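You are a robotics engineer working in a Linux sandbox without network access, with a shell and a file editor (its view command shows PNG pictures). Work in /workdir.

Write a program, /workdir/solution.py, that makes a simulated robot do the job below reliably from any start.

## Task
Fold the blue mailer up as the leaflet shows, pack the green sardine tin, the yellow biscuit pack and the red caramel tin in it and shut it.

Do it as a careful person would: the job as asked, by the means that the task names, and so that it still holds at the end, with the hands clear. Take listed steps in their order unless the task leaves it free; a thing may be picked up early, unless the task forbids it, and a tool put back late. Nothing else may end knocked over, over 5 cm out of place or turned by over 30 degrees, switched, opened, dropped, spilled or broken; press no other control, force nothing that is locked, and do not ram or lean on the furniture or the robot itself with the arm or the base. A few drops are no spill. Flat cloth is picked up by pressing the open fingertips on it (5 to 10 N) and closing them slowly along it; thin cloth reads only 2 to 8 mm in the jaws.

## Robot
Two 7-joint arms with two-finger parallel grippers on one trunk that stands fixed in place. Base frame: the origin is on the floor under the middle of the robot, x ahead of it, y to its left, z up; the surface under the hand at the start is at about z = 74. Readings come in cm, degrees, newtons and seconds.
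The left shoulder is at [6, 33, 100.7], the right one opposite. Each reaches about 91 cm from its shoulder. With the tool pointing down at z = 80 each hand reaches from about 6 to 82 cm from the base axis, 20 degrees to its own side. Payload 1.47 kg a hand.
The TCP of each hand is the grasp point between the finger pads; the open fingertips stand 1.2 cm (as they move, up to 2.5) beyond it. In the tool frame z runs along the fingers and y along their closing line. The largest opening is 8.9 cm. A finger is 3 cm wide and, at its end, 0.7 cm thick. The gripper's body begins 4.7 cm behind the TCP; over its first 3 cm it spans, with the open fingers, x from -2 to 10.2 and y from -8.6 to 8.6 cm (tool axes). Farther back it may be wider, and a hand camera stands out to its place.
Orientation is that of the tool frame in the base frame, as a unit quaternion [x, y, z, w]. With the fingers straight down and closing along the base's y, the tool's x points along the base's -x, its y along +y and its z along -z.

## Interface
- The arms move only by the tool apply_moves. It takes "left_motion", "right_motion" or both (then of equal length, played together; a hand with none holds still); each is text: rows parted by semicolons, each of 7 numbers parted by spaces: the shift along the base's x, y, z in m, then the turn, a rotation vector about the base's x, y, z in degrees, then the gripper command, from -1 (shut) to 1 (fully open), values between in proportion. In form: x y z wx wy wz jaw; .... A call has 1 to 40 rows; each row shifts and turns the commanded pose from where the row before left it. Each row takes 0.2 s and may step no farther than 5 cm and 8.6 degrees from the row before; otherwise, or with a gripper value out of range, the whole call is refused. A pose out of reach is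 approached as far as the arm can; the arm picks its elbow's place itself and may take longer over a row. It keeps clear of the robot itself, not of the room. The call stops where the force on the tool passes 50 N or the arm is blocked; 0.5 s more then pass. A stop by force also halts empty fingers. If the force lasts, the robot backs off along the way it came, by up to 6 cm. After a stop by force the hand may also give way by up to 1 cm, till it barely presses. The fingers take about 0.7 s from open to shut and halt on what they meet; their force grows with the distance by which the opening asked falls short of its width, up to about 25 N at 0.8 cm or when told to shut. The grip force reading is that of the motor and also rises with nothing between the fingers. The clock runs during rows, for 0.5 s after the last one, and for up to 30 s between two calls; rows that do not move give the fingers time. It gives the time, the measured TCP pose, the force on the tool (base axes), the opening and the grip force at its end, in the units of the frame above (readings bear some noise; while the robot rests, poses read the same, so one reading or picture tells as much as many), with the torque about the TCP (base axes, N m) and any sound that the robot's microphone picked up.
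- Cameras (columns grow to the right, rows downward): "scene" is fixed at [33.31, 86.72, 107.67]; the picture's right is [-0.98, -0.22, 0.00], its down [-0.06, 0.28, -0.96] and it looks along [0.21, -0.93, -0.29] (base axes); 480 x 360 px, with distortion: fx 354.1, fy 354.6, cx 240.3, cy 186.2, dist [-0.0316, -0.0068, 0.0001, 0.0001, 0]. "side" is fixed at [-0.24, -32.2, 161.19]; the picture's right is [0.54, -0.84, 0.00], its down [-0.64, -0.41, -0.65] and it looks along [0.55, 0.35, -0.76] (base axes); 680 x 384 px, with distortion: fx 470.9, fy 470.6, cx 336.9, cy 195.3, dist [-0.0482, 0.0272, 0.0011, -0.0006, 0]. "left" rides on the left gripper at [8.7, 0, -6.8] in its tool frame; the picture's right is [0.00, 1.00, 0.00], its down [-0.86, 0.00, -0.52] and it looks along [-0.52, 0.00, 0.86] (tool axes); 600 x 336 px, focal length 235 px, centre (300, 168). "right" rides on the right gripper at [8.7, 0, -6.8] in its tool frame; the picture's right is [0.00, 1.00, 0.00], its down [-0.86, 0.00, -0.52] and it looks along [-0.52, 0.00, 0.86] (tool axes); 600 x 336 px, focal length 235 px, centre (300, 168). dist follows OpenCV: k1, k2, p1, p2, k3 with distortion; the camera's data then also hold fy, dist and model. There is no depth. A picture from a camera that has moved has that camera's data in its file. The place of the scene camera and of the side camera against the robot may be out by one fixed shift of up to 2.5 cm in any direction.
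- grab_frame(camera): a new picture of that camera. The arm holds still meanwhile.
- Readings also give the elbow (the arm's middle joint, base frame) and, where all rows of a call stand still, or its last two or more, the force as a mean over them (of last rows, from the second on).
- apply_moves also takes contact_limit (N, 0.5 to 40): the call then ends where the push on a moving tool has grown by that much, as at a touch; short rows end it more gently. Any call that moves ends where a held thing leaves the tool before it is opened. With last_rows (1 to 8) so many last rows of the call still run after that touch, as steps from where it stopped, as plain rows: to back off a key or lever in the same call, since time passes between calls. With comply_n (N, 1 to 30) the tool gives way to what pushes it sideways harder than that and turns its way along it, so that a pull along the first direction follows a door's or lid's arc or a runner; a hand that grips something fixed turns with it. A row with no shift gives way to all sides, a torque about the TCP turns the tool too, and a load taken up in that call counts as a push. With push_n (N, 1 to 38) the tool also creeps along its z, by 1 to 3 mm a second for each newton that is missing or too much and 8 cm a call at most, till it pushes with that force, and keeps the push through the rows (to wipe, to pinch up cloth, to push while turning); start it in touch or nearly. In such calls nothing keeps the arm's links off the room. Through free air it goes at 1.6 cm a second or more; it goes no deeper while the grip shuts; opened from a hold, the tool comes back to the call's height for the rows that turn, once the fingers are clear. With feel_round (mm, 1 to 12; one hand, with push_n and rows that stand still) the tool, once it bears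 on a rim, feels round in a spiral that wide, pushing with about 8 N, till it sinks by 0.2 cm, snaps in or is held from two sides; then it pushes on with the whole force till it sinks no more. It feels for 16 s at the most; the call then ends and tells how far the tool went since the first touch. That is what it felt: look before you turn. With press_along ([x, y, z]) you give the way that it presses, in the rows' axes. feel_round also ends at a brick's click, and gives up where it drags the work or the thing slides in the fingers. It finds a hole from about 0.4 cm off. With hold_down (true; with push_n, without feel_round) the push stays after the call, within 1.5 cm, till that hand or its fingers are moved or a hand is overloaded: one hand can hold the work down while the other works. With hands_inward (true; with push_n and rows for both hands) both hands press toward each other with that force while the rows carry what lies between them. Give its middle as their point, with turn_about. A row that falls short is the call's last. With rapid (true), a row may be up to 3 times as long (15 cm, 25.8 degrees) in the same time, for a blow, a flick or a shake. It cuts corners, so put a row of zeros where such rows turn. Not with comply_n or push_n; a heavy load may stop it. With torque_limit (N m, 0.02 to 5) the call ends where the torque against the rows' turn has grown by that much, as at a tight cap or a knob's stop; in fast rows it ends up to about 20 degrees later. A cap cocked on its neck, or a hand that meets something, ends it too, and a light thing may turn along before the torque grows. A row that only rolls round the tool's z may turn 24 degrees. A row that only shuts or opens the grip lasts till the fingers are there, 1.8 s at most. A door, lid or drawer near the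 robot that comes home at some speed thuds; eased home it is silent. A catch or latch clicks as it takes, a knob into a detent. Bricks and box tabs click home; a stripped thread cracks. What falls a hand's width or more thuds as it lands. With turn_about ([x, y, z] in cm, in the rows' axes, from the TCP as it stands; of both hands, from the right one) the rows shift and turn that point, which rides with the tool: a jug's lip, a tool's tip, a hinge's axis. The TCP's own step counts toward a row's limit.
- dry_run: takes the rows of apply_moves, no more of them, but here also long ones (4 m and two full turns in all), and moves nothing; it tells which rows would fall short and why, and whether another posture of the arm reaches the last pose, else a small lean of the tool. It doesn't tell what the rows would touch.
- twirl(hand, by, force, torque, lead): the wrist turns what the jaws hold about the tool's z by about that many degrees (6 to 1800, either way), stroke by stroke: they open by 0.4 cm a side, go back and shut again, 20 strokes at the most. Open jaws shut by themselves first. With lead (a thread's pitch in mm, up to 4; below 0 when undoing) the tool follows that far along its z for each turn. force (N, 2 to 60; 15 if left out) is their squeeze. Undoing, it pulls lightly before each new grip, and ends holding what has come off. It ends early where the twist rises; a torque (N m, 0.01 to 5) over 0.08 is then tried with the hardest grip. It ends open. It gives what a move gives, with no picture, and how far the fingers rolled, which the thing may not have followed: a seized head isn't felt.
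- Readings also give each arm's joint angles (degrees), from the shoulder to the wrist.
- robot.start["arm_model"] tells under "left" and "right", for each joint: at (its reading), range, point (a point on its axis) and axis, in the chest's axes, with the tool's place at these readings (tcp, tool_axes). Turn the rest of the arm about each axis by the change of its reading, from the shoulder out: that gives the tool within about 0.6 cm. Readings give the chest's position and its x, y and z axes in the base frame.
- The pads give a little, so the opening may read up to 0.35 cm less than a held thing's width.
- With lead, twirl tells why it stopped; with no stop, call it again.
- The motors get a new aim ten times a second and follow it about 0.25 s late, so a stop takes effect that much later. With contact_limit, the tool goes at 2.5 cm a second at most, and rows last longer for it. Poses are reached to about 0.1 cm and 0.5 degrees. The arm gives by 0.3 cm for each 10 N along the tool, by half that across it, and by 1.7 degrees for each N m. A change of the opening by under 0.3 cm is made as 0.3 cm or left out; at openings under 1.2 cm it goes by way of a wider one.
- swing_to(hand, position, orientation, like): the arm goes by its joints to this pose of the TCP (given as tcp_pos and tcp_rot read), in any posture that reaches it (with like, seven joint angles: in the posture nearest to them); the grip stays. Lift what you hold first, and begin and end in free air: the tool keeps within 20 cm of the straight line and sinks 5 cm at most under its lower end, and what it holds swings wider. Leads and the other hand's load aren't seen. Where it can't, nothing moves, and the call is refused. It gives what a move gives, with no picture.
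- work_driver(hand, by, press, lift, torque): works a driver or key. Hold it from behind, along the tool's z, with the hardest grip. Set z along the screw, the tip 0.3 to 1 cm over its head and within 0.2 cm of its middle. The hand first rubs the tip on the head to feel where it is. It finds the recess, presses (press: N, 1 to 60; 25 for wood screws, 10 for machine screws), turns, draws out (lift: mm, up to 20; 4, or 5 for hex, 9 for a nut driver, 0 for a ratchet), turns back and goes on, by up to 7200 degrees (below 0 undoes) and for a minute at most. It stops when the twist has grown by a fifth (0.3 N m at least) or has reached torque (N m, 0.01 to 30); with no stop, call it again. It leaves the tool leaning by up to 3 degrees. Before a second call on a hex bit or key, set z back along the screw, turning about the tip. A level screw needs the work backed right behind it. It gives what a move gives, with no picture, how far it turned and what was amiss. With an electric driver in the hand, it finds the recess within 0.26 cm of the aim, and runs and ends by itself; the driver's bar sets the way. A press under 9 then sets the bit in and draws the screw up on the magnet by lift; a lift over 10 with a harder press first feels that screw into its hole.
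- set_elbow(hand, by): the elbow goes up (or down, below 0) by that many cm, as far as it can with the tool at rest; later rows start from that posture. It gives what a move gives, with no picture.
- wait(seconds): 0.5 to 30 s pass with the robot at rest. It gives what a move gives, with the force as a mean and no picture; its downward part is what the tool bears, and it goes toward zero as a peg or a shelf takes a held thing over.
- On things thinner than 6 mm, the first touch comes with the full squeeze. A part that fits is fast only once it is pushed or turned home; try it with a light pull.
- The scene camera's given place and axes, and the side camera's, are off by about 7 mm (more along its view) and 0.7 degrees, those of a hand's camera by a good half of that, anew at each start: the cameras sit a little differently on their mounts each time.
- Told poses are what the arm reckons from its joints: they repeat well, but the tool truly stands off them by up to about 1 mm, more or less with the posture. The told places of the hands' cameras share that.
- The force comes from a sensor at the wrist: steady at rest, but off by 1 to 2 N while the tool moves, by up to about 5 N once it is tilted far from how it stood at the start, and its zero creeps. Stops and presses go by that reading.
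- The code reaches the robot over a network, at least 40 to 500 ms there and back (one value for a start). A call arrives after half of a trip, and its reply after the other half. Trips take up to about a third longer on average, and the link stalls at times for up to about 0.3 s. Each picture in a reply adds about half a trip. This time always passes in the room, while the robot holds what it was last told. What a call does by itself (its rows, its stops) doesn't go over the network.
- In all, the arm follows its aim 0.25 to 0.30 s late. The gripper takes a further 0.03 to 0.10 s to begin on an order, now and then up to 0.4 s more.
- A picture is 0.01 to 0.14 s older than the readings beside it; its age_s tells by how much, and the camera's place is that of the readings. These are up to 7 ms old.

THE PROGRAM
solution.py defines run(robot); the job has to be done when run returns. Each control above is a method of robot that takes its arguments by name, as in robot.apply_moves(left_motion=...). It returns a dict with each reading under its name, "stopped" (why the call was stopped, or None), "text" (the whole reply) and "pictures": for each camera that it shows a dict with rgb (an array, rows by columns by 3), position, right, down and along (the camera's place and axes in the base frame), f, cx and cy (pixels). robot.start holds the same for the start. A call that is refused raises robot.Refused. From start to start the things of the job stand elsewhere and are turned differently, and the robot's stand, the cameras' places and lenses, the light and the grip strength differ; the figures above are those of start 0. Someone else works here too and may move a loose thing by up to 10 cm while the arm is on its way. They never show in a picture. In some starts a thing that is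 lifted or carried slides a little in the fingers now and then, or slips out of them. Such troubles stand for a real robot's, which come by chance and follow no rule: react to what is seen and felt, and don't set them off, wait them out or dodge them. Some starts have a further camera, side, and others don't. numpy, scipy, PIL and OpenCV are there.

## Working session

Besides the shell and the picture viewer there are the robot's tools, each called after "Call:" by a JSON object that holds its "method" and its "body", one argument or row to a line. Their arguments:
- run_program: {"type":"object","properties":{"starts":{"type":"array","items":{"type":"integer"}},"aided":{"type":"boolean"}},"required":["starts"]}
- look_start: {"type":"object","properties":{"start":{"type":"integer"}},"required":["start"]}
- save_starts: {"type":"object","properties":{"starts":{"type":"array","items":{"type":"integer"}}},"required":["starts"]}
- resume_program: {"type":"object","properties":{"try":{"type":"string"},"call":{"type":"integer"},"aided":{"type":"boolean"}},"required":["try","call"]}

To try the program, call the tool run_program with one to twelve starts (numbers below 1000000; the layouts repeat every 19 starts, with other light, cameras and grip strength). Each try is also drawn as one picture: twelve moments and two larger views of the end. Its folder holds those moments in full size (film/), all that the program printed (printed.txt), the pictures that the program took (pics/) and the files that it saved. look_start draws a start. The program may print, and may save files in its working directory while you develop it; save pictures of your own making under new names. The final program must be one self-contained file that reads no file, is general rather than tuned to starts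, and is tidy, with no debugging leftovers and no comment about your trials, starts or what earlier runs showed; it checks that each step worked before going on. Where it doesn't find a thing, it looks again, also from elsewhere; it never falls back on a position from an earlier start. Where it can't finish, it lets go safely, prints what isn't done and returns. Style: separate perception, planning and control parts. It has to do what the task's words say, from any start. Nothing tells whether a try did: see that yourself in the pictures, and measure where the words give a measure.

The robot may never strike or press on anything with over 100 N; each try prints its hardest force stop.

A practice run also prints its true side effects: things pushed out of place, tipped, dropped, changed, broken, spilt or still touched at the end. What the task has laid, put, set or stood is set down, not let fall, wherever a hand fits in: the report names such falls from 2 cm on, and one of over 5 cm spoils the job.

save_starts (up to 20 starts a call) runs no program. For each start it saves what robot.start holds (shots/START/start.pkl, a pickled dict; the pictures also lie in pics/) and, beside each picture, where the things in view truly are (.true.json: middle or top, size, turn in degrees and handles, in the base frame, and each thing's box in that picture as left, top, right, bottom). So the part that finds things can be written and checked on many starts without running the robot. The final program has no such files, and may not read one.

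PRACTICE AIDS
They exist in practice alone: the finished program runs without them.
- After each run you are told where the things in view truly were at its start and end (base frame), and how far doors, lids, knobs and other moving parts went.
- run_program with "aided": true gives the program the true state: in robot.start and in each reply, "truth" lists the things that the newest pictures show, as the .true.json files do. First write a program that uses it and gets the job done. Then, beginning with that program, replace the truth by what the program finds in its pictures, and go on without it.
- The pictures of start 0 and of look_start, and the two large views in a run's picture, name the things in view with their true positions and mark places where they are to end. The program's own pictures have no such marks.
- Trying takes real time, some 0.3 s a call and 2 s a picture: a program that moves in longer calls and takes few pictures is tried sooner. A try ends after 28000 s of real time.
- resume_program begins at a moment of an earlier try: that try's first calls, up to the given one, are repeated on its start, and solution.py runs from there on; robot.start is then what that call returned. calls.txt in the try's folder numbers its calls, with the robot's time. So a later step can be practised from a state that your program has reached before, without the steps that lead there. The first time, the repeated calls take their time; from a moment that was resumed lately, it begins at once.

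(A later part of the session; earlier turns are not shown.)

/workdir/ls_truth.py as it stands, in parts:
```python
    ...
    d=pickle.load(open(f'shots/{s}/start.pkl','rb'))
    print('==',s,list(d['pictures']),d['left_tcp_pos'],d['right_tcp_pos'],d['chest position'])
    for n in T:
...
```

View /workdir/pics/a.png

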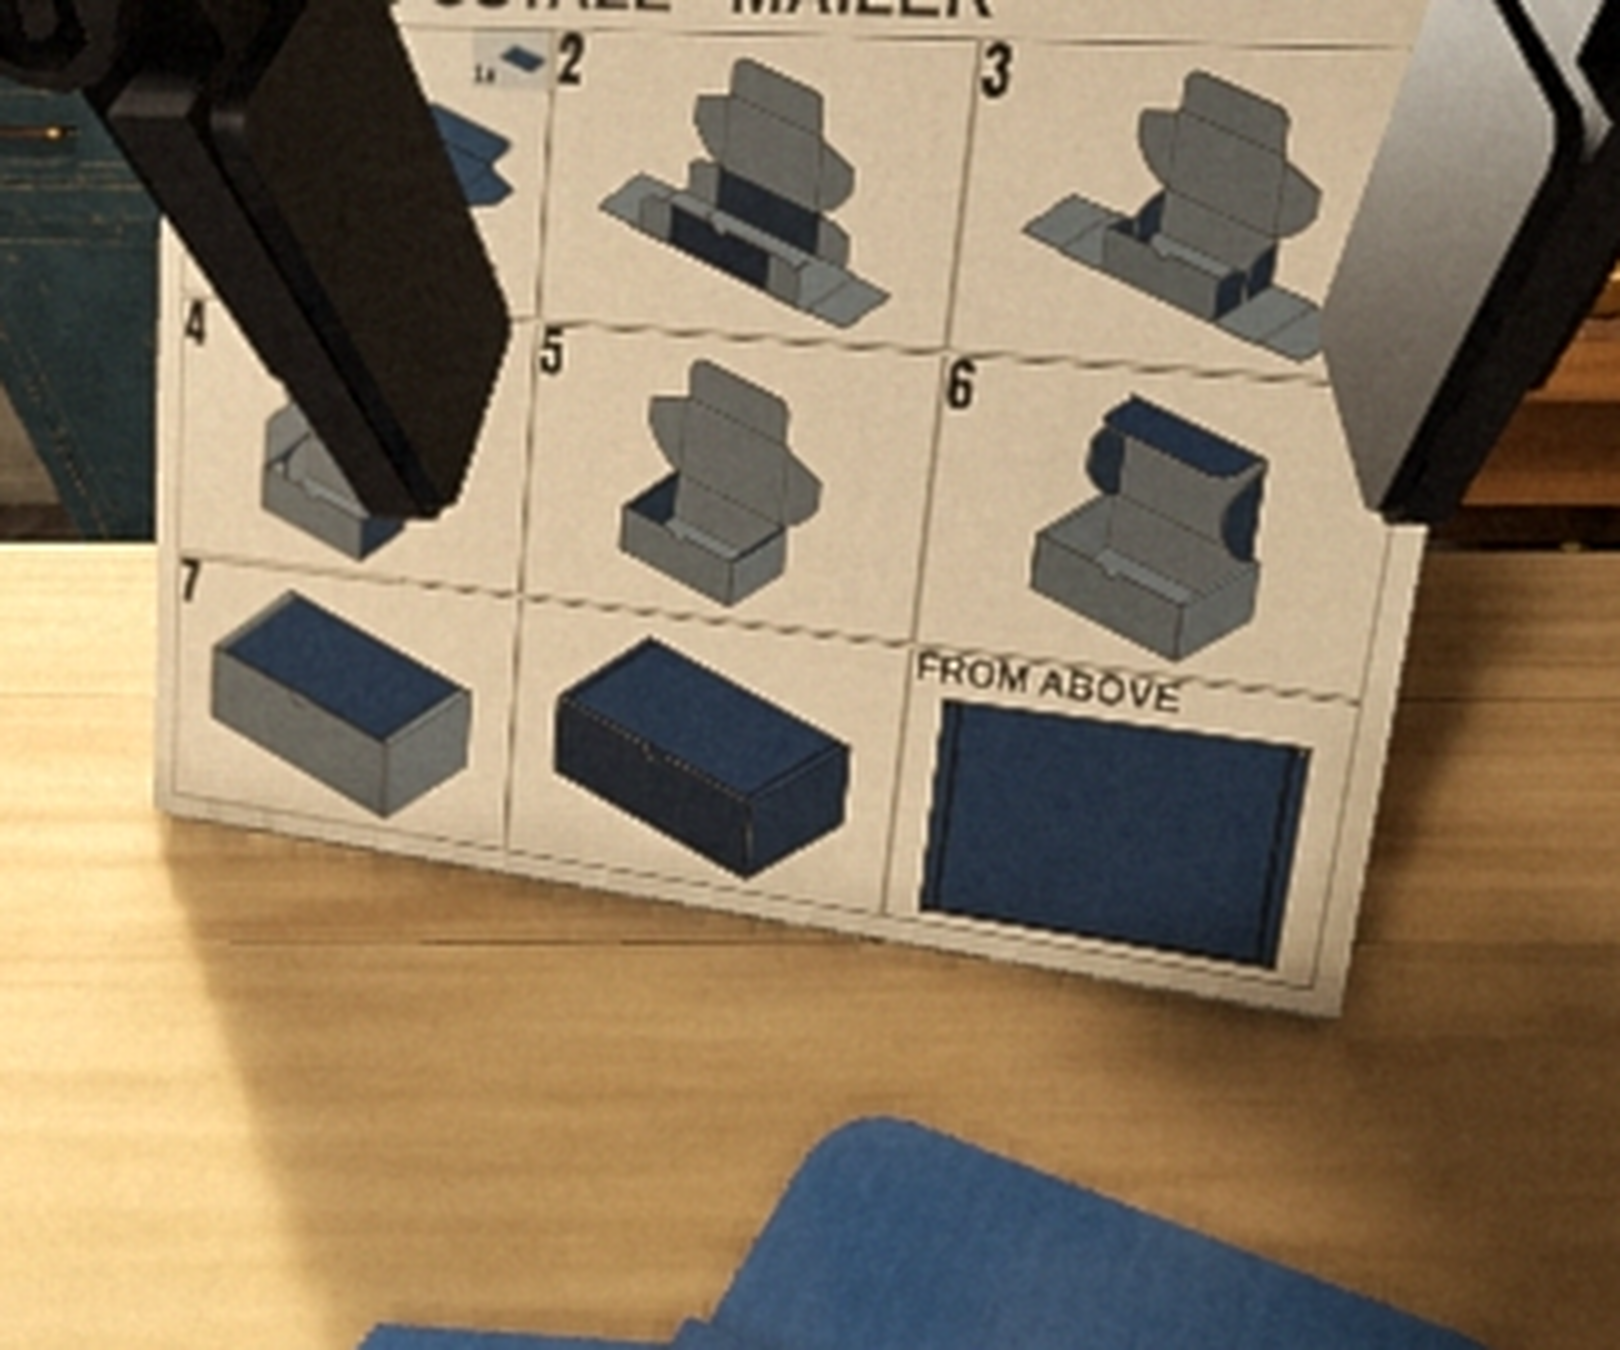

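```bash
cd /workdir; cat > dev/rect.py <<'E'
import pickle,numpy as np,cv2,sys
def proj(c,P):
    d=P-c['position']; z=d@c['along']
    return np.stack([c['cx']+c['f']*(d@c['right'])/z, c['cy']+c['f']*(d@c['down'])/z],-1)
c=pickle.load(open('runs/002_start0/blank1.pkl','rb'))
a=np.radians(-113.3); R=np.array([[np.cos(a),-np.sin(a),0],[np.sin(a),np.cos(a),0],[0,0,1]])
s=30
X,Y=np.meshgrid(np.arange(-29,29,1/s),np.arange(36,-16,-1/s))
P=np.stack([X,Y,0*X],-1)@R.T+[38.5,15.3,74.3]
uv=proj(c,P).astype(np.float32)
im=cv2.remap(c['rgb'][...,::-1].copy(),uv[...,0],uv[...,1],cv2.INTER_CUBIC)
for x in range(-28,29,2):
    cv2.line(im,((x+29)*s,0),((x+29)*s,im.shape[0]),(0,0,0) if x%10 else (0,0,255),1); cv2.putText(im,str(x),((x+29)*s+2,15),0,.5,(0,0,255))
for y in range(-14,36,2):
    cv2.line(im,(0,(36-y)*s),(im.shape[1],(36-y)*s),(0,0,0) if y%10 else (0,0,255),1); cv2.putText(im,str(y),(2,(36-y)*s-2),0,.5,(0,0,255))
cv2.imwrite('pics/a.png',im)
E
python3 dev/rect.py
```

```text
(no output)
```

View /workdir/pics/a.png

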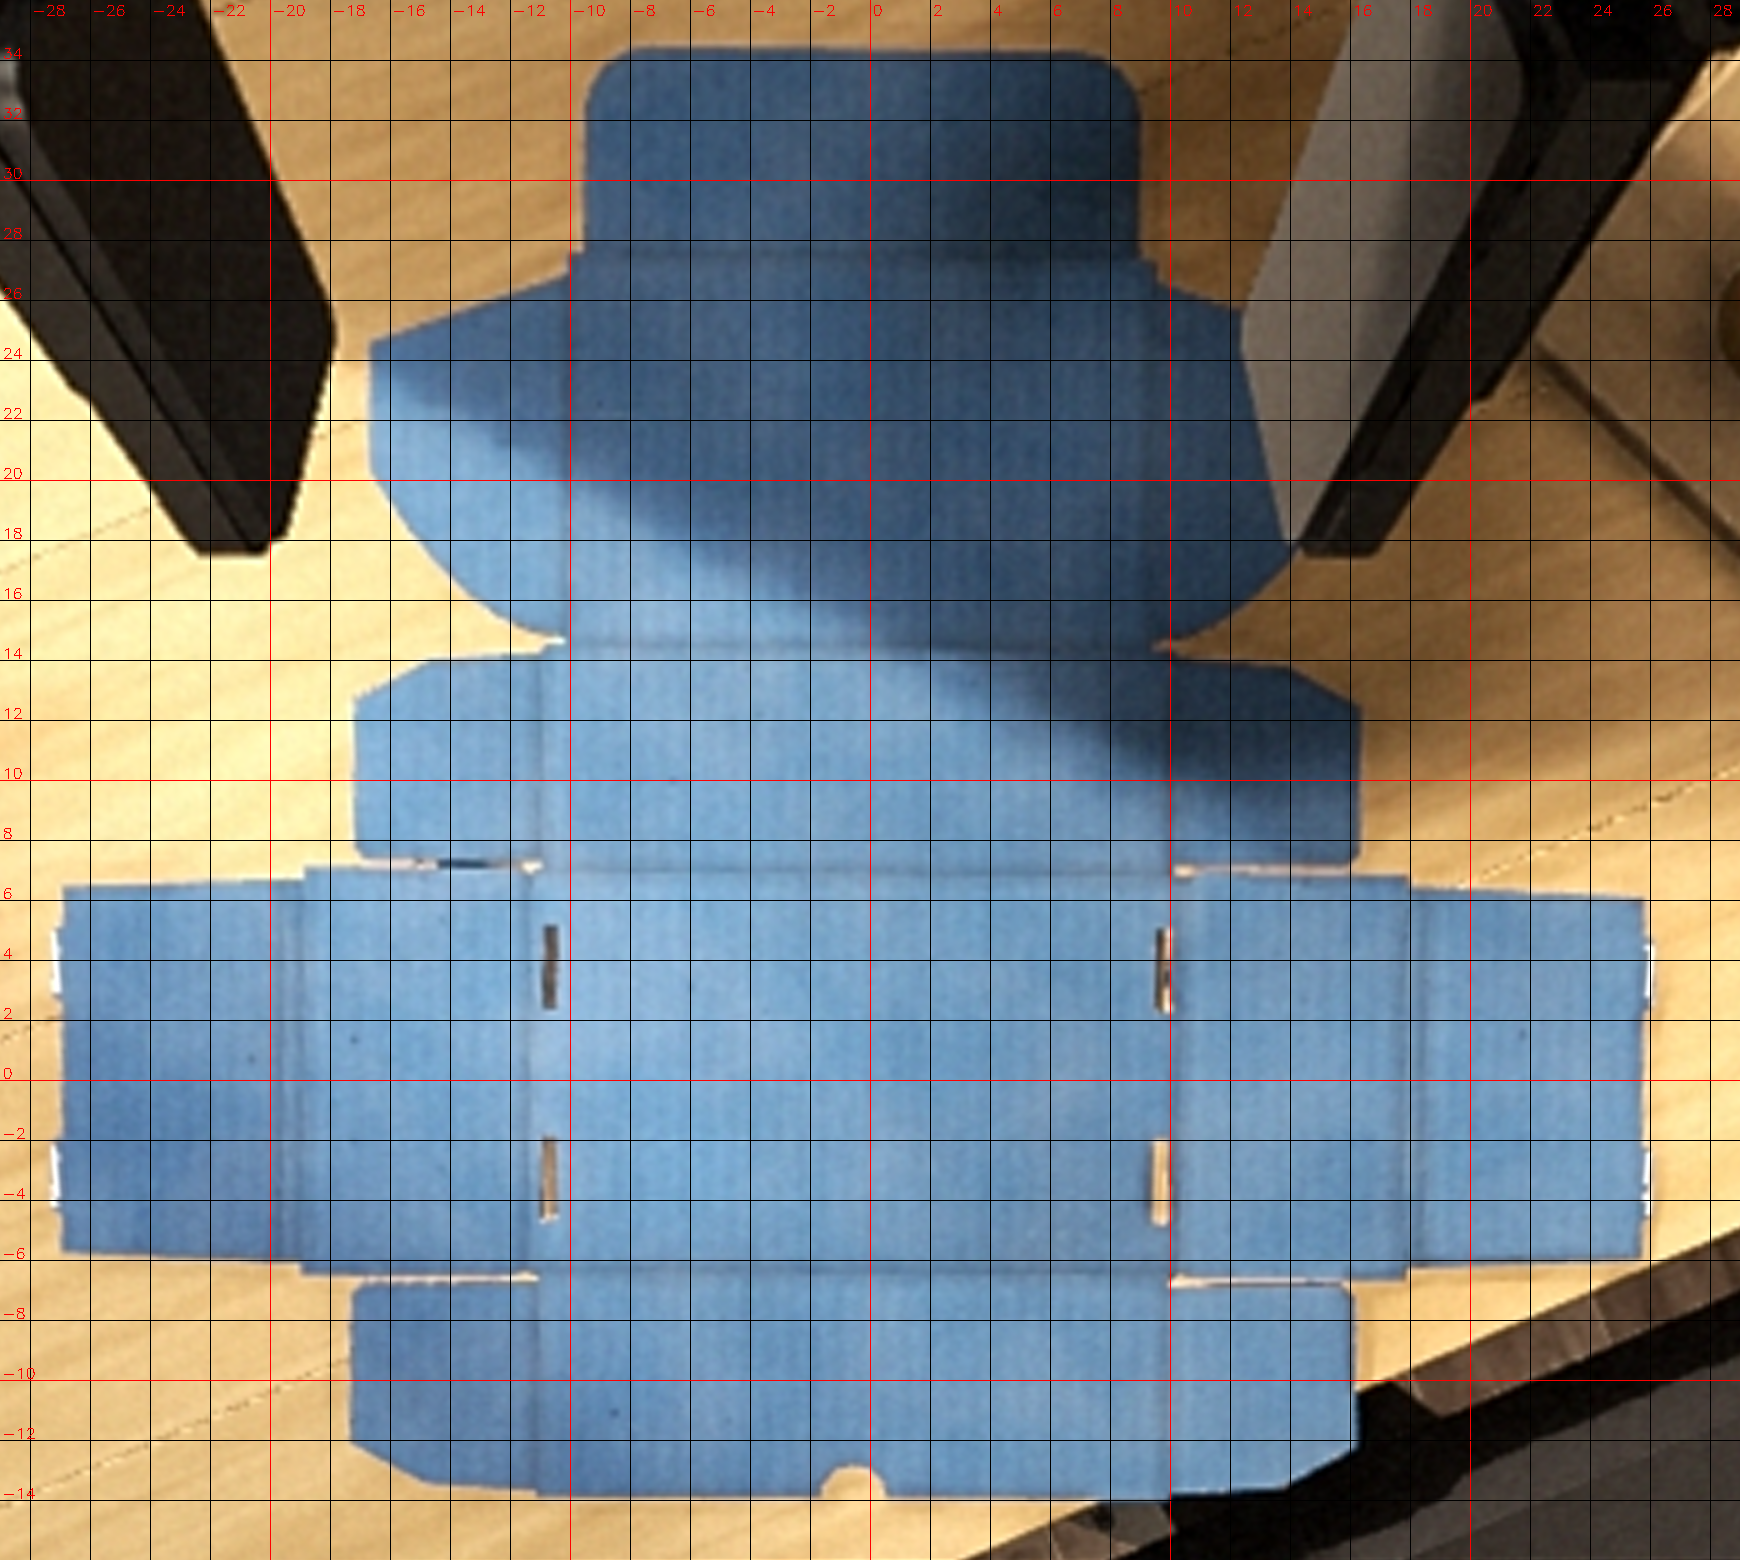

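```bash
cd /workdir; cat > dev/lib1.py <<'E'
import numpy as np, cv2, pickle, time, json
from scipy.spatial.transform import Rotation as Rot

def rz(d): return Rot.from_euler('z', d, degrees=True).as_matrix()
def ry(d): return Rot.from_euler('y', d, degrees=True).as_matrix()
def rx(d): return Rot.from_euler('x', d, degrees=True).as_matrix()
def V(*a): return np.array(a, float)
def unit(v): return np.asarray(v, float) / np.linalg.norm(v)
def sind(a): return np.sin(np.radians(a))
def cosd(a): return np.cos(np.radians(a))
DOWN = np.diag([-1., 1., -1.])
HANDS = ('left', 'right')
def tipz(w): return -2.99 + np.sqrt(5.5 ** 2 - (w / 2 - .9) ** 2)
def down(cam):
    "tool straight down, camera side at this azimuth"
    return rz(cam - 180) @ DOWN
LOG = open('log.txt', 'w')
def log(*a):
    print(*a, file=LOG); LOG.flush()
SHORT = {'front wall':'F','back wall':'B','left front ear':'lfe','right front ear':'rfe','left back ear':'lbe','right back ear':'rbe','left outer wall':'lo','left wall top':'lt','left inner wall':'li','right outer wall':'ro','right wall top':'rt','right inner wall':'ri','lid':'L','tuck flap':'T','left lid wing':'lw','right lid wing':'rw'}

class Rig:
    def __init__(s, robot):
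        s.robot = robot; s.last = robot.start; s.n = 0; s.T = {}
        s.cmd = {h: s.pose(h) for h in HANDS}
        s.w = {h: s.last[h + '_grip_width'] for h in HANDS}
        s.note(robot.start)
        s.frame()
    def note(s, r):
        s.seen = {t['name']: t for t in r.get('truth', [])}
        s.T.update(s.seen)
    def frame(s):
        m = s.T['blue mailer']
        s.O = V(*m['centre'][:2], 74.0); yaw = m['yaw']
        for n, sg in (('back wall', 1), ('front wall', -1)):
            if 'blue mailer ' + n in s.seen:
                a = sg * V(*s.T['blue mailer ' + n]['axis']); yaw = (yaw + np.degrees(np.arctan2(a[1], a[0]))) / 2; break
        s.B = rz(yaw)
    def pose(s, h):
        return np.array(s.last[h + '_tcp_pos'], float), Rot.from_quat(s.last[h + '_tcp_rot']).as_matrix()
    def state(s):
        a = ' '.join('%s=%.0f' % (v, s.seen['blue mailer ' + k]['now']) for k, v in SHORT.items() if 'blue mailer ' + k in s.seen and abs(s.seen['blue mailer ' + k]['now']) > .5)
        m = s.seen.get('blue mailer')
        return a + (' box=%s y%.0f t%.0f' % (m['centre'], m['yaw'], m['tilt']) if m else '')
    def report(s, tag, hands):
        t = ''
        for h in hands:
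            p, R = s.pose(h)
            t += ' %s:%s e%s f%s w%.1f' % (h[0], np.round(s.B.T @ (p - s.O), 2), np.round(s.B.T @ (p - s.cmd[h][0]), 2), np.round(s.B.T @ s.last[h + '_force'], 1), s.last[h + '_grip_width'])
        extra = [l for l in s.last['text'].split('\n') if not any(l.startswith(k) for k in ('clock', 'left_', 'right_', 'chest', 'left joints', 'right joints', 'truth'))]
        log('#%d %s t=%.0f%s | %s %s' % (s.n, tag, s.last['clock'], t, s.state(), extra or ''))
    def tcp(s, tip, R, w, pt=(0, 0, 0)):
        "box-frame fingertip pose -> base TCP pose"
        R = s.B @ R
        return s.O + s.B @ np.asarray(tip, float) - R @ (V(0, 0, tipz(w)) + pt), R, w
    def rows(s, h, way, step, turn):
        out = []; p0, R0 = s.cmd[h]
        for (p, R, w), n in zip(way, step):
            rv = Rot.from_matrix(R @ R0.T).as_rotvec(degrees=True)
            out += [' '.join('%.6f' % v for v in [*((p - p0) / n / 100), *(rv / n), np.clip(w / 8.87 * 2 - 1, -1, 1)])] * n
            p0, R0 = p, R
        return out
    def play(s, tag='', step=3.0, turn=8.0, hold=0, **kw):
        ways = {h: kw.pop(h) for h in HANDS if h in kw}
        ways = {h: (w if isinstance(w, list) else [w]) for h, w in ways.items()}
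        m = max(len(w) for w in ways.values())
        ways = {h: w + [w[-1]] * (m - len(w) + hold) for h, w in ways.items()}
        ns = np.ones(m + hold, int)
        for h, way in ways.items():
            p0, R0 = s.cmd[h]
            for i, (p, R, w) in enumerate(way):
                ns[i] = max(ns[i], np.ceil(np.linalg.norm(p - p0) / step - 1e-6), np.ceil(np.degrees(Rot.from_matrix(R @ R0.T).magnitude()) / turn - 1e-6))
                p0, R0 = p, R
        rows = {h: s.rows(h, w, ns, turn) for h, w in ways.items()}
        for i in range(0, ns.sum(), 40):
            s.last = s.robot.apply_moves(**{h + '_motion': ';'.join(r[i:i + 40]) for h, r in rows.items()}, **kw); s.n += 1
            s.note(s.last)
            if s.last['stopped']: break
        for h, w in ways.items():
            s.cmd[h] = w[-1][:2]; s.w[h] = w[-1][2]
        s.report(tag, ways)
        for h in ways:
            if s.last['stopped'] or 'push_n' in kw or 'short' in s.last['text']: s.cmd[h] = s.pose(h)
        return s.last
    def shift(s, h, d, w=None):
        return s.cmd[h][0] + s.B @ V(*d), s.cmd[h][1], s.w[h] if w is None else w
    def tip(s, h, pt=(0, 0, 0)):
        p, R = s.pose(h)
        return s.B.T @ (p + R @ (V(0, 0, tipz(s.last[h + '_grip_width'])) + pt) - s.O)
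    def pic(s, cam):
        r = s.robot.grab_frame(camera=cam); s.n += 1; s.note(r)
        log('#%d pic %s | %s' % (s.n, cam, s.state()))
        return r['pictures'][cam]
    def yaw_to(s, h, tip, cam, w, via):
        "travel with the tool down, camera azimuth (box frame) going from via to cam without wrapping"
        p0 = s.cmd[h][0]; p1 = s.tcp(tip, down(cam), w)[0]
        return [(p0 + (p1 - p0) * k / 6, s.B @ down(via + (cam - via) * k / 6), w) for k in range(1, 7)]
E
cat dev/lib1.py > solution.py; cat >> solution.py <<'E'

def run(robot):
    g = Rig(robot); t0 = time.time()
    g.play('up', left=g.yaw_to('left', (-12, 2, 15), 180 + 360, 0, 270), right=g.yaw_to('right', (6, -10, 15), 0, 8.87, 270))
    log(g.last['text'])
    g.pic('side')
    RL = ry(-20) @ down(180)
    g.play('over', left=g.tcp((-8, 0, 1.5), RL, 0))
    g.play('touch', left=g.tcp((-8, 0, -1), RL, 0), contact_limit=4, step=.3)
    log(g.tip('left'))
    g.play('press', left=g.shift('left', (0, 0, 0)), hold=4, push_n=15, hold_down=True)
    RR = rx(4) @ down(0)
    sg = -np.sign((RR @ V(0, 1, 0))[1]); pt = V(0, sg * 4.435, 0)
    g.play('over', right=g.tcp((6, -15.5, 1.5), RR, 8.87, pt))
    g.play('touch', right=g.tcp((6, -15.5, -1), RR, 8.87, pt), contact_limit=3, step=.2)
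    log(g.tip('right', pt))
    g.play('rest', right=g.shift('right', (0, 0, 0)), hold=3)
    g.play('up', right=g.shift('right', (0, 0, .05)), hold=3)
    g.play('edge', right=g.shift('right', (0, 2.5, 0)), contact_limit=3, step=.1)
    q = g.tip('right', pt); log(q)
    g.play('rest', right=g.shift('right', (0, 0, 0)), hold=3)
    g.pic('right')
    p0 = g.cmd['right'][0]
    for a in [4, 8, 15, 25, 35, 45, 60]:
        g.play('arc%d' % a, right=(p0 + g.B @ V(0, 7.5 * (1 - cosd(a)) + .05, 7.5 * sind(a)), g.cmd['right'][1], 8.87), step=.3, hold=2)
        if a in (8, 35): g.pic('right')
    g.play('back', right=g.shift('right', (0, -4, 0)), step=.5, hold=2)
    g.pic('side')
    log(time.time() - t0)
E
```

```text
(no output)
```

Call:
{"method": "run_program", "body": {
  "starts": [13],
  "aided": true
}}

```text
start 13: the program ran to its end; ended at 43 s after 23 calls; force stops 0; side effects: gift mailer is still touched; picture: runs/003_start13/film.png
truly, at the start (base frame, cm): blue mailer middle [39.9, 15.7, 74.1], turned -86.0 degrees; green sardine tin middle [55.2, -25.9, 76.0], turned 120.0 degrees; blue mailer inside top [40.3, 15.7, 74.3], turned -86.0 degrees; yellow biscuit pack middle [47.0, -30.7, 76.0], turned 120.0 degrees; red caramel tin middle [38.9, -35.3, 76.0], turned 120.0 degrees; blue mailer back wall middle [50.3, 16.4, 74.1], turned to -0.0 degrees (shut 90.0, open 0.0); blue mailer right back ear middle [51.1, 2.9, 74.1], turned to 0.0 degrees (shut 90.0, open 0.0); blue mailer right outer wall middle [40.9, 1.1, 74.1], turned to 0.0 degrees (shut 90.0, open 0.0); blue mailer front wall middle [29.5, 14.9, 74.1], turned to 0.0 degrees (shut 90.0, open 0.0); blue mailer right wall top middle [41.2, -3.0, 74.1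], turned to 0.0 degrees (shut 90.0, open 0.0); blue mailer lid middle [60.5, 17.1, 74.1], turned to -0.0 degrees (shut 90.0, open 0.0); blue mailer left back ear middle [49.2, 29.8, 74.1], turned to 0.0 degrees (shut 90.0, open 0.0); blue mailer left outer wall middle [38.9, 30.2, 74.1], turned to 0.0 degrees (shut 90.0, open 0.0); goods board middle [46.5, -30.9, 74.5], turned 120.0 degrees; blue mailer right front ear middle [30.6, 1.5, 74.1], turned to -0.0 degrees (shut 90.0, open 0.0); blue mailer right lid wing middle [61.4, 4.6, 74.1], turned to 0.0 degrees (shut 90.0, open 0.0)
truly, at the end (base frame, cm): blue mailer middle [40.1, 15.6, 74.1], turned -86.0 degrees; green sardine tin middle [55.2, -25.9, 76.0], turned 120.0 degrees; blue mailer inside top [40.5, 15.6, 74.3], turned -86.0 degrees; yellow biscuit pack middle [47.0, -30.7, 76.0], turned 120.0 degrees; red caramel tin middle [38.9, -35.3, 76.0], turned 120.0 degrees; blue mailer left outer wall middle [39.1, 30.2, 74.1], turned to 0.0 degrees (shut 90.0, open 0.0); blue mailer front wall middle [29.8, 14.8, 74.2], turned to 0.5 degrees (shut 90.0, open 0.0); blue mailer left wall top middle [38.7, 34.2, 74.2], turned to -0.0 degrees (shut 90.0, open 0.0); blue mailer right front ear middle [30.9, 1.4, 74.2], turned to 0.0 degrees (shut 90.0, open 0.0); blue mailer left back ear middle [49.4, 29.8, 74.2], turned to 0.0 degrees (shut 90.0, open 0.0); blue mailer left front ear middle [28.9, 28.3, 74.2], turned to 0.0 degrees (shut 90.0, open 0.0); blue mailer back wall middle [50.5, 16.4, 74.1], turned to 0.0 degrees (shut 90.0, open 0.0); blue mailer left inner wall middle [38.4, 38.3, 74.2], turned to -0.0 degrees (shut 90.0, open 0.0); blue mailer right outer wall middle [41.2, 1.0, 74.1], turned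 to -0.0 degrees (shut 90.0, open 0.0); blue mailer right wall top middle [41.5, -3.0, 74.1], turned to -0.0 degrees (shut 90.0, open 0.0); blue mailer left lid wing middle [59.8, 29.6, 74.2], turned to 0.0 degrees (shut 90.0, open 0.0)
truly, parts that move: blue mailer back wall turns from 90 (shut) to 0 (open) degrees: -0 at the start, -0 to -0 on the way, 0 at the end; blue mailer right back ear turns from 90 (shut) to 0 (open) degrees: 0 at the start, 0 to 0 on the way, 0 at the end; blue mailer right outer wall turns from 90 (shut) to 0 (open) degrees: 0 at the start, 0 to 0 on the way, -0 at the end; blue mailer front wall turns from 90 (shut) to 0 (open) degrees: 0 at the start, 0 to 0.5 on the way, 0.5 at the end; blue mailer right wall top turns from 90 (shut) to 0 (open) degrees: 0 at the start, 0 to 0 on the way, -0 at the end; blue mailer lid turns from 90 (shut) to 0 (open) degrees: -0 at the start, -0 to -0 on the way, -0 at the end; blue mailer left back ear turns from 90 (shut) to 0 (open) degrees: 0 at the start, 0 to 0 on the way, 0 at the end; blue mailer left outer wall turns from 90 (shut) to 0 (open) degrees: 0 at the start, 0 to 0 on the way, 0 at the end
```

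```bash
cd /workdir; cat $(ls -d runs/* | tail -1)/log.txt
```

```text
#1 up t=8 l:[-12.11   2.04  17.35] e[-0.11  0.04 -0.09] f[ 0.1 -0.2  0.1] w0.0 r:[  5.96 -10.12  16.07] e[-0.04 -0.12 -0.15] f[-0.1  0.3  0.4] w8.9 |  box=[39.9, 15.7, 74.1] y-86 t0 
clock: 8.1
left_tcp_pos: [41.09, 27.92, 91.35]
left_tcp_rot: [0.681, 0.733, -0.001, 0.001]
left_force: [-0.2, -0.1, 0.1]
left_moment: [0.02, -0.01, 0.0]
left_grip_width: 0.0
left_finger_force: 22.9
left_joint angles: [7.1, -18.5, 1.1, 145.0, 0.5, 53.5, 101.9]
left_elbow: [1.72, 33.42, 130.21]
right_tcp_pos: [30.22, 9.05, 90.07]
right_tcp_rot: [0.731, -0.682, -0.001, 0.001]
right_force: [0.3, 0.1, 0.4]
right_moment: [-0.02, 0.06, 0.0]
right_grip_width: 8.89
right_finger_force: 0.0
right_joint angles: [51.1, 7.4, 9.2, 119.5, -1.2, 53.3, 146.9]
right_elbow: [10.9, -25.49, 129.09]
left joints allow a turn about the tool's z of: [330.0, -80.0]
right joints allow a turn about the tool's z of: [30.0, -320.0]
chest position: [-0.02, -0.01, 100.7]
chest axes: [[1.0, 0.0, 0.0001], [0.0, 1.0, 0.0], [-0.0001, 0.0, 1.0]]
#2 pic side |  box=[39.9, 15.7, 74.1] y-86 t0
#3 over t=10 l:[-8.96  0.11  3.66] e[-0.13  0.11 -0.13] f[ 0.   0.5 -0.1] w0.0 |  box=[39.9, 15.7, 74.1] y-86 t0 
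#4 touch t=11 l:[-8.89  0.11  3.09] e[-0.06  0.11  1.8 ] f[0.  0.2 0.5] w0.0 |  box=[39.9, 15.7, 74.1] y-86 t0 ["stopped in row 4 (left hand): the force on the tool changed by as much as was asked; the commanded pose now lies on the row's line, as far along as the tool got"]
[-8.06584796  0.11619796  0.79922086]
#5 press t=13 l:[-8.85  0.19  3.05] e[ 0.05  0.08 -0.04] f[-3.  -3.7 14.7] w0.0 |  box=[40.0, 15.6, 74.1] y-86 t0 
#6 over t=15 r:[  5.94 -11.22   2.95] e[-0.06 -0.06 -0.08] f[-0.1  0.5  0.2] w8.9 |  box=[40.0, 15.6, 74.1] y-86 t0 
#7 touch t=17 r:[  6.04 -11.23   1.2 ] e[ 0.04 -0.07  0.67] f[ 0.1 -0.5  0.5] w8.9 |  box=[40.0, 15.6, 74.1] y-86 t0 ["stopped in row 11 (right hand): the force on the tool changed by as much as was asked; the commanded pose now lies on the row's line, as far along as the tool got"]
[  6.03600243 -15.5775902   -0.29515226]
#8 rest t=19 r:[  6.03 -11.22   1.2 ] e[-0.01  0.01  0.  ] f[ 0.2 -0.2  0.5] w8.9 |  box=[40.0, 15.6, 74.1] y-86 t0 
#9 up t=20 r:[  6.03 -11.22   1.2 ] e[-0.01  0.01 -0.05] f[ 0.2 -0.1  0.5] w8.9 |  box=[40.0, 15.6, 74.1] y-86 t0 
#10 edge t=25 r:[ 6.   -9.54  1.25] e[-0.04 -0.81  0.  ] f[0.3 0.1 0.2] w8.9 |  box=[40.1, 15.6, 74.1] y-86 t0 ["stopped in row 20 (right hand): the force on the tool changed by as much as was asked; the commanded pose now lies on the row's line, as far along as the tool got"]
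[  5.99178549 -13.8883298   -0.25149993]
#11 rest t=26 r:[ 6.02 -9.57  1.23] e[ 0.02 -0.03 -0.02] f[0.4 0.1 0.2] w8.9 |  box=[40.1, 15.6, 74.1] y-86 t0 
#12 pic right |  box=[40.1, 15.6, 74.1] y-86 t0
#13 arc4 t=28 r:[ 5.96 -9.51  1.74] e[-0.04 -0.04 -0.03] f[ 0.1 -0.1  0.2] w8.9 |  box=[40.1, 15.6, 74.1] y-86 t0 
#14 arc8 t=29 r:[ 6.   -9.43  2.32] e[-0.   -0.01  0.03] f[0.1 0.2 0.2] w8.9 |  box=[40.1, 15.6, 74.1] y-86 t0 
#15 pic right |  box=[40.1, 15.6, 74.1] y-86 t0
#16 arc15 t=32 r:[ 6.   -9.28  3.14] e[-0.   -0.04 -0.05] f[ 0.3 -0.1  0.1] w8.9 |  box=[40.1, 15.6, 74.1] y-86 t0 
#17 arc25 t=34 r:[ 5.92 -8.82  4.43] e[-0.08 -0.04  0.01] f[0.1 0.1 0. ] w8.9 |  box=[40.1, 15.6, 74.1] y-86 t0 
#18 arc35 t=36 r:[ 5.93 -8.16  5.57] e[-0.06 -0.03  0.02] f[ 0.2 -0.   0.2] w8.9 |  box=[40.1, 15.6, 74.1] y-86 t0 
#19 pic right |  box=[40.1, 15.6, 74.1] y-86 t0
#20 arc45 t=38 r:[ 5.93 -7.3   6.56] e[-0.06 -0.01  0.01] f[ 0.4 -0.   0.3] w8.9 |  box=[40.1, 15.6, 74.1] y-86 t0 
#21 arc60 t=40 r:[ 5.92 -5.73  7.73] e[-0.07  0.01 -0.02] f[ 0.2 -0.1  0.4] w8.9 |  box=[40.1, 15.6, 74.1] y-86 t0 
#22 back t=43 r:[ 5.87 -9.77  7.74] e[-0.13 -0.03 -0.01] f[0.1 0.1 0.2] w8.9 |  box=[40.1, 15.6, 74.1] y-86 t0 
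#23 pic side |  box=[40.1, 15.6, 74.1] y-86 t0
71.95790886878967
```

View /workdir/runs/003_start13/film.png

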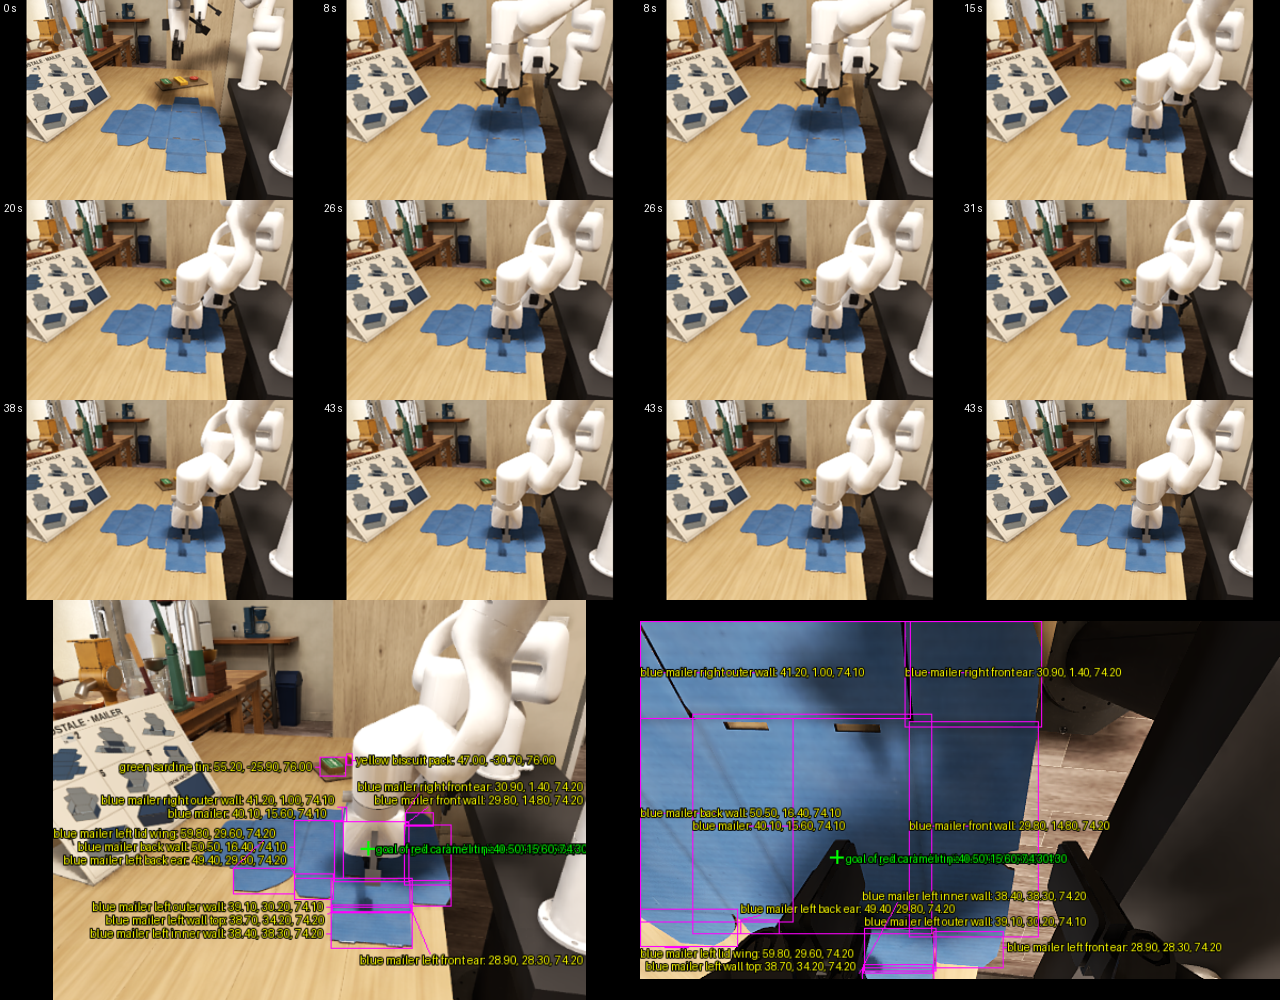

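```bash
cd /workdir; cat > dev/show.py <<'E'
import sys,glob,cv2,numpy as np
# show.py run scale cols names...
run=sorted(glob.glob('/workdir/runs/*'))[-1] if sys.argv[1]=='-' else glob.glob('/workdir/runs/%03d_*'%int(sys.argv[1]))[0]
sc=float(sys.argv[2]); cols=int(sys.argv[3]); ims=[]
names=sys.argv[4:]
fs=[]
if not names: fs=[f for f in sorted(glob.glob(run+'/pics/*.png')) if '/000_' not in f]
for n in names:
    fs+=sorted(glob.glob(run+'/pics/%03d_*.png'%int(n))) if n.isdigit() else sorted(glob.glob(run+'/'+n))
for f in fs:
    im=cv2.imread(f); im=cv2.resize(im,None,fx=sc,fy=sc,interpolation=cv2.INTER_CUBIC if sc>1 else cv2.INTER_AREA)
    cv2.putText(im,f.split('/')[-1][:-4],(5,20),0,.6,(0,0,255),2); ims.append(im)
H=max(i.shape[0] for i in ims);W=max(i.shape[1] for i in ims)
ims=[cv2.copyMakeBorder(i,0,H-i.shape[0],0,W-i.shape[1],0) for i in ims]
while len(ims)%cols: ims.append(ims[0]*0)
cv2.imwrite('/workdir/pics/a.png',np.vstack([np.hstack(ims[i:i+cols]) for i in range(0,len(ims),cols)]))
E
python3 dev/show.py - 1.3 2 12 15
```

```text
Traceback (most recent call last):
  File "/workdir/dev/show.py", line 13, in <module>
    H=max(i.shape[0] for i in ims);W=max(i.shape[1] for i in ims)
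ValueError: max() iterable argument is empty
```

View /workdir/pics/a.png

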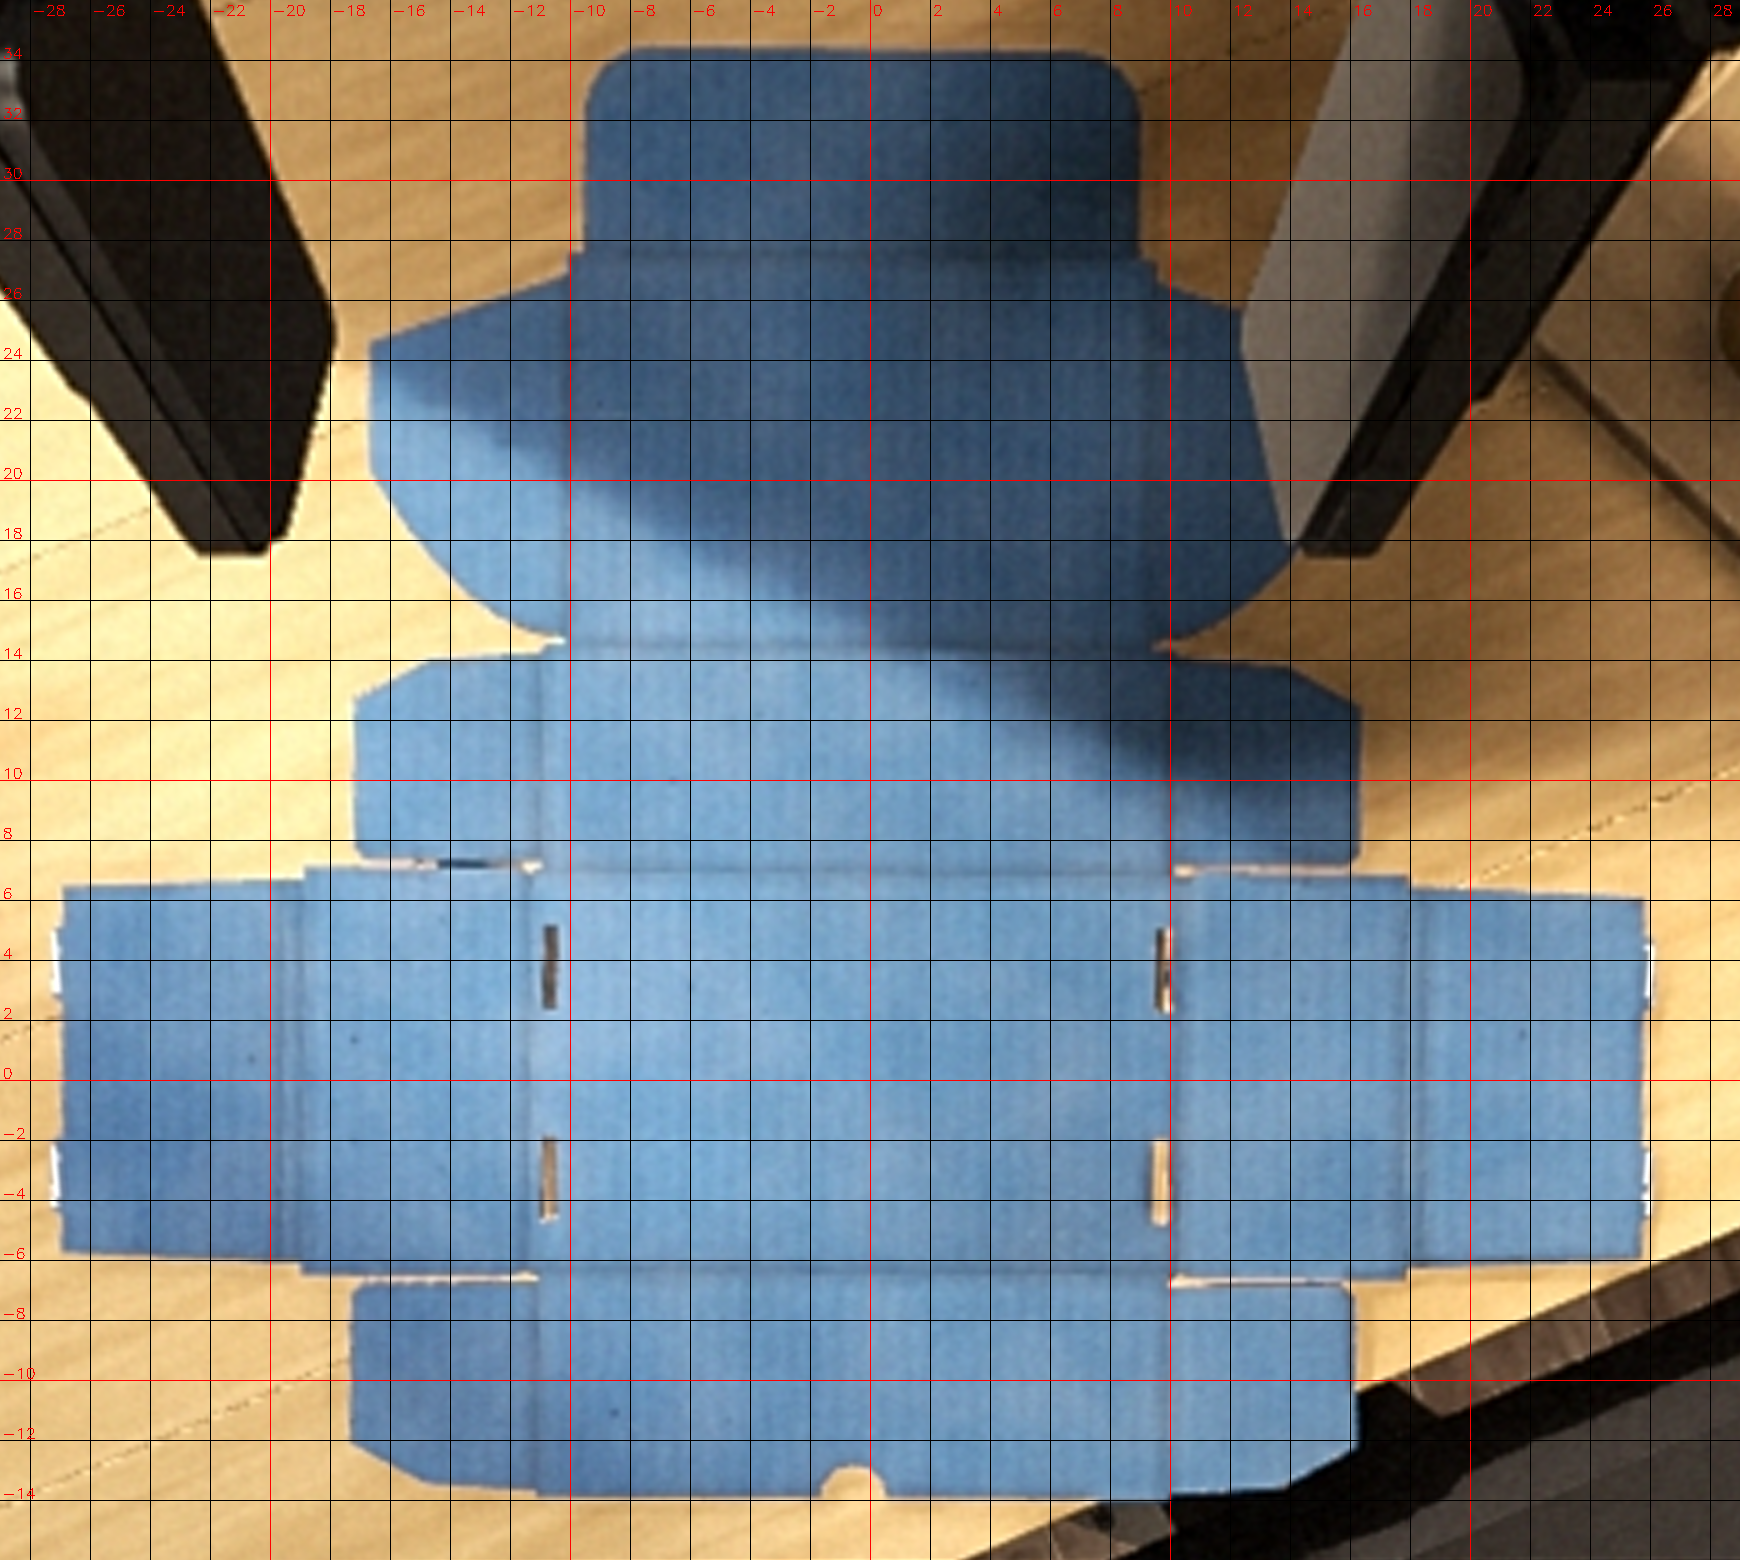

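```bash
cd /workdir; ls runs/003_start13/pics runs/003_start13; cat runs/003_start13/calls.txt | tr '\n' ';'; ls runs
```

```text
runs/003_start13:
calls.txt
film
film.png
log.txt
pics
printed.txt
solution.py

runs/003_start13/pics:
000_left.json
000_left.png
000_right.json
000_right.png
000_scene.json
000_scene.png
000_side.json
000_side.png
003_side.json
003_side.png
016_right.json
016_right.png
019_right.json
019_right.png
024_right.json
024_right.png
029_side.json
029_side.png
1 8.1 s apply_moves;2 8.2 s grab_frame;3 10.0 s apply_moves;4 11.4 s apply_moves;5 13.0 s apply_moves;6 14.6 s apply_moves;7 17.4 s apply_moves;8 18.8 s apply_moves;9 20.2 s apply_moves;10 25.0 s apply_moves;11 26.4 s apply_moves;12 26.4 s grab_frame;13 27.9 s apply_moves;14 29.4 s apply_moves;15 29.4 s grab_frame;16 31.5 s apply_moves;17 33.5 s apply_moves;18 35.5 s apply_moves;19 35.6 s grab_frame;20 37.6 s apply_moves;21 40.0 s apply_moves;22 42.6 s apply_moves;23 42.7 s grab_frame;002_start0
003_start13
```

```bash
cd /workdir; python3 - <<'E'
s=open('dev/lib1.py').read()
s=s.replace("""        return r['pictures'][cam]
""","""        c = r['pictures'][cam]
        cv2.imwrite('p%03d_%s.png' % (s.n, cam), c['rgb'][..., ::-1])
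        pickle.dump(dict({k: v for k, v in c.items() if k != 'rgb'}, truth=s.seen), open('p%03d_%s.pkl' % (s.n, cam), 'wb'))
        return c
""").replace("def __init__(s, robot):","def __init__(s, robot, n=0):").replace("s.n = 0;","s.n = n;")
open('dev/lib1.py','w').write(s)
s=open('dev/show.py').read()
s=s.replace("[f for f in sorted(glob.glob(run+'/pics/*.png')) if '/000_' not in f]","sorted(glob.glob(run+'/p[0-9]*.png'))").replace("/pics/%03d_*","/p%03d_*")
s=s.replace("run=sorted","import os\nif os.path.exists('/workdir/pics/a.png'): os.remove('/workdir/pics/a.png')\nrun=sorted")
open('dev/show.py','w').write(s)
E
cat dev/lib1.py > solution.py; cat >> solution.py <<'E'

def run(robot):
    g = Rig(robot, 5); t0 = time.time()
    RR = rx(6) @ down(0)
    sg = -np.sign((RR @ V(0, 1, 0))[1]); pt = V(0, sg * 4.435, 0)
    g.play('over', right=[g.tcp((6, -15, 1.5), RR, 8.87, pt), g.tcp((6, -15, .1), RR, 8.87, pt)])
    log(g.tip('right', pt))
    g.play('edge', right=g.tcp((6, -13.95, .1), RR, 8.87, pt), step=.15, hold=2)
    g.play('edge', right=g.tcp((6, -13.85, .1), RR, 8.87, pt), step=.15, hold=2)
    g.pic('right')
    p0 = g.cmd['right'][0]
    for a in [4, 8, 15, 25, 35, 45]:
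        g.play('arc%d' % a, right=(p0 + g.B @ V(0, 7.5 * (1 - cosd(a)), 7.5 * sind(a)), g.cmd['right'][1], 8.87), step=.3, hold=2)
        if a in (8, 35): g.pic('right')
    g.play('back', right=g.shift('right', (0, -4, 0)), step=.5, hold=2)
    g.play('wait', right=g.shift('right', (0, 0, 0)), hold=15)
    log(time.time() - t0)
E
cat > L <<'E'
#!/bin/bash
cat $(ls -d /workdir/runs/* | tail -1)/log.txt | sed 's/the force on the tool changed by as much as was asked; the commanded pose now lies on the row.s line, as far along as the tool got/TOUCH/; s/  */ /g' | cut -c1-${1:-330}
E
chmod +x L
```

```text
(no output)
```

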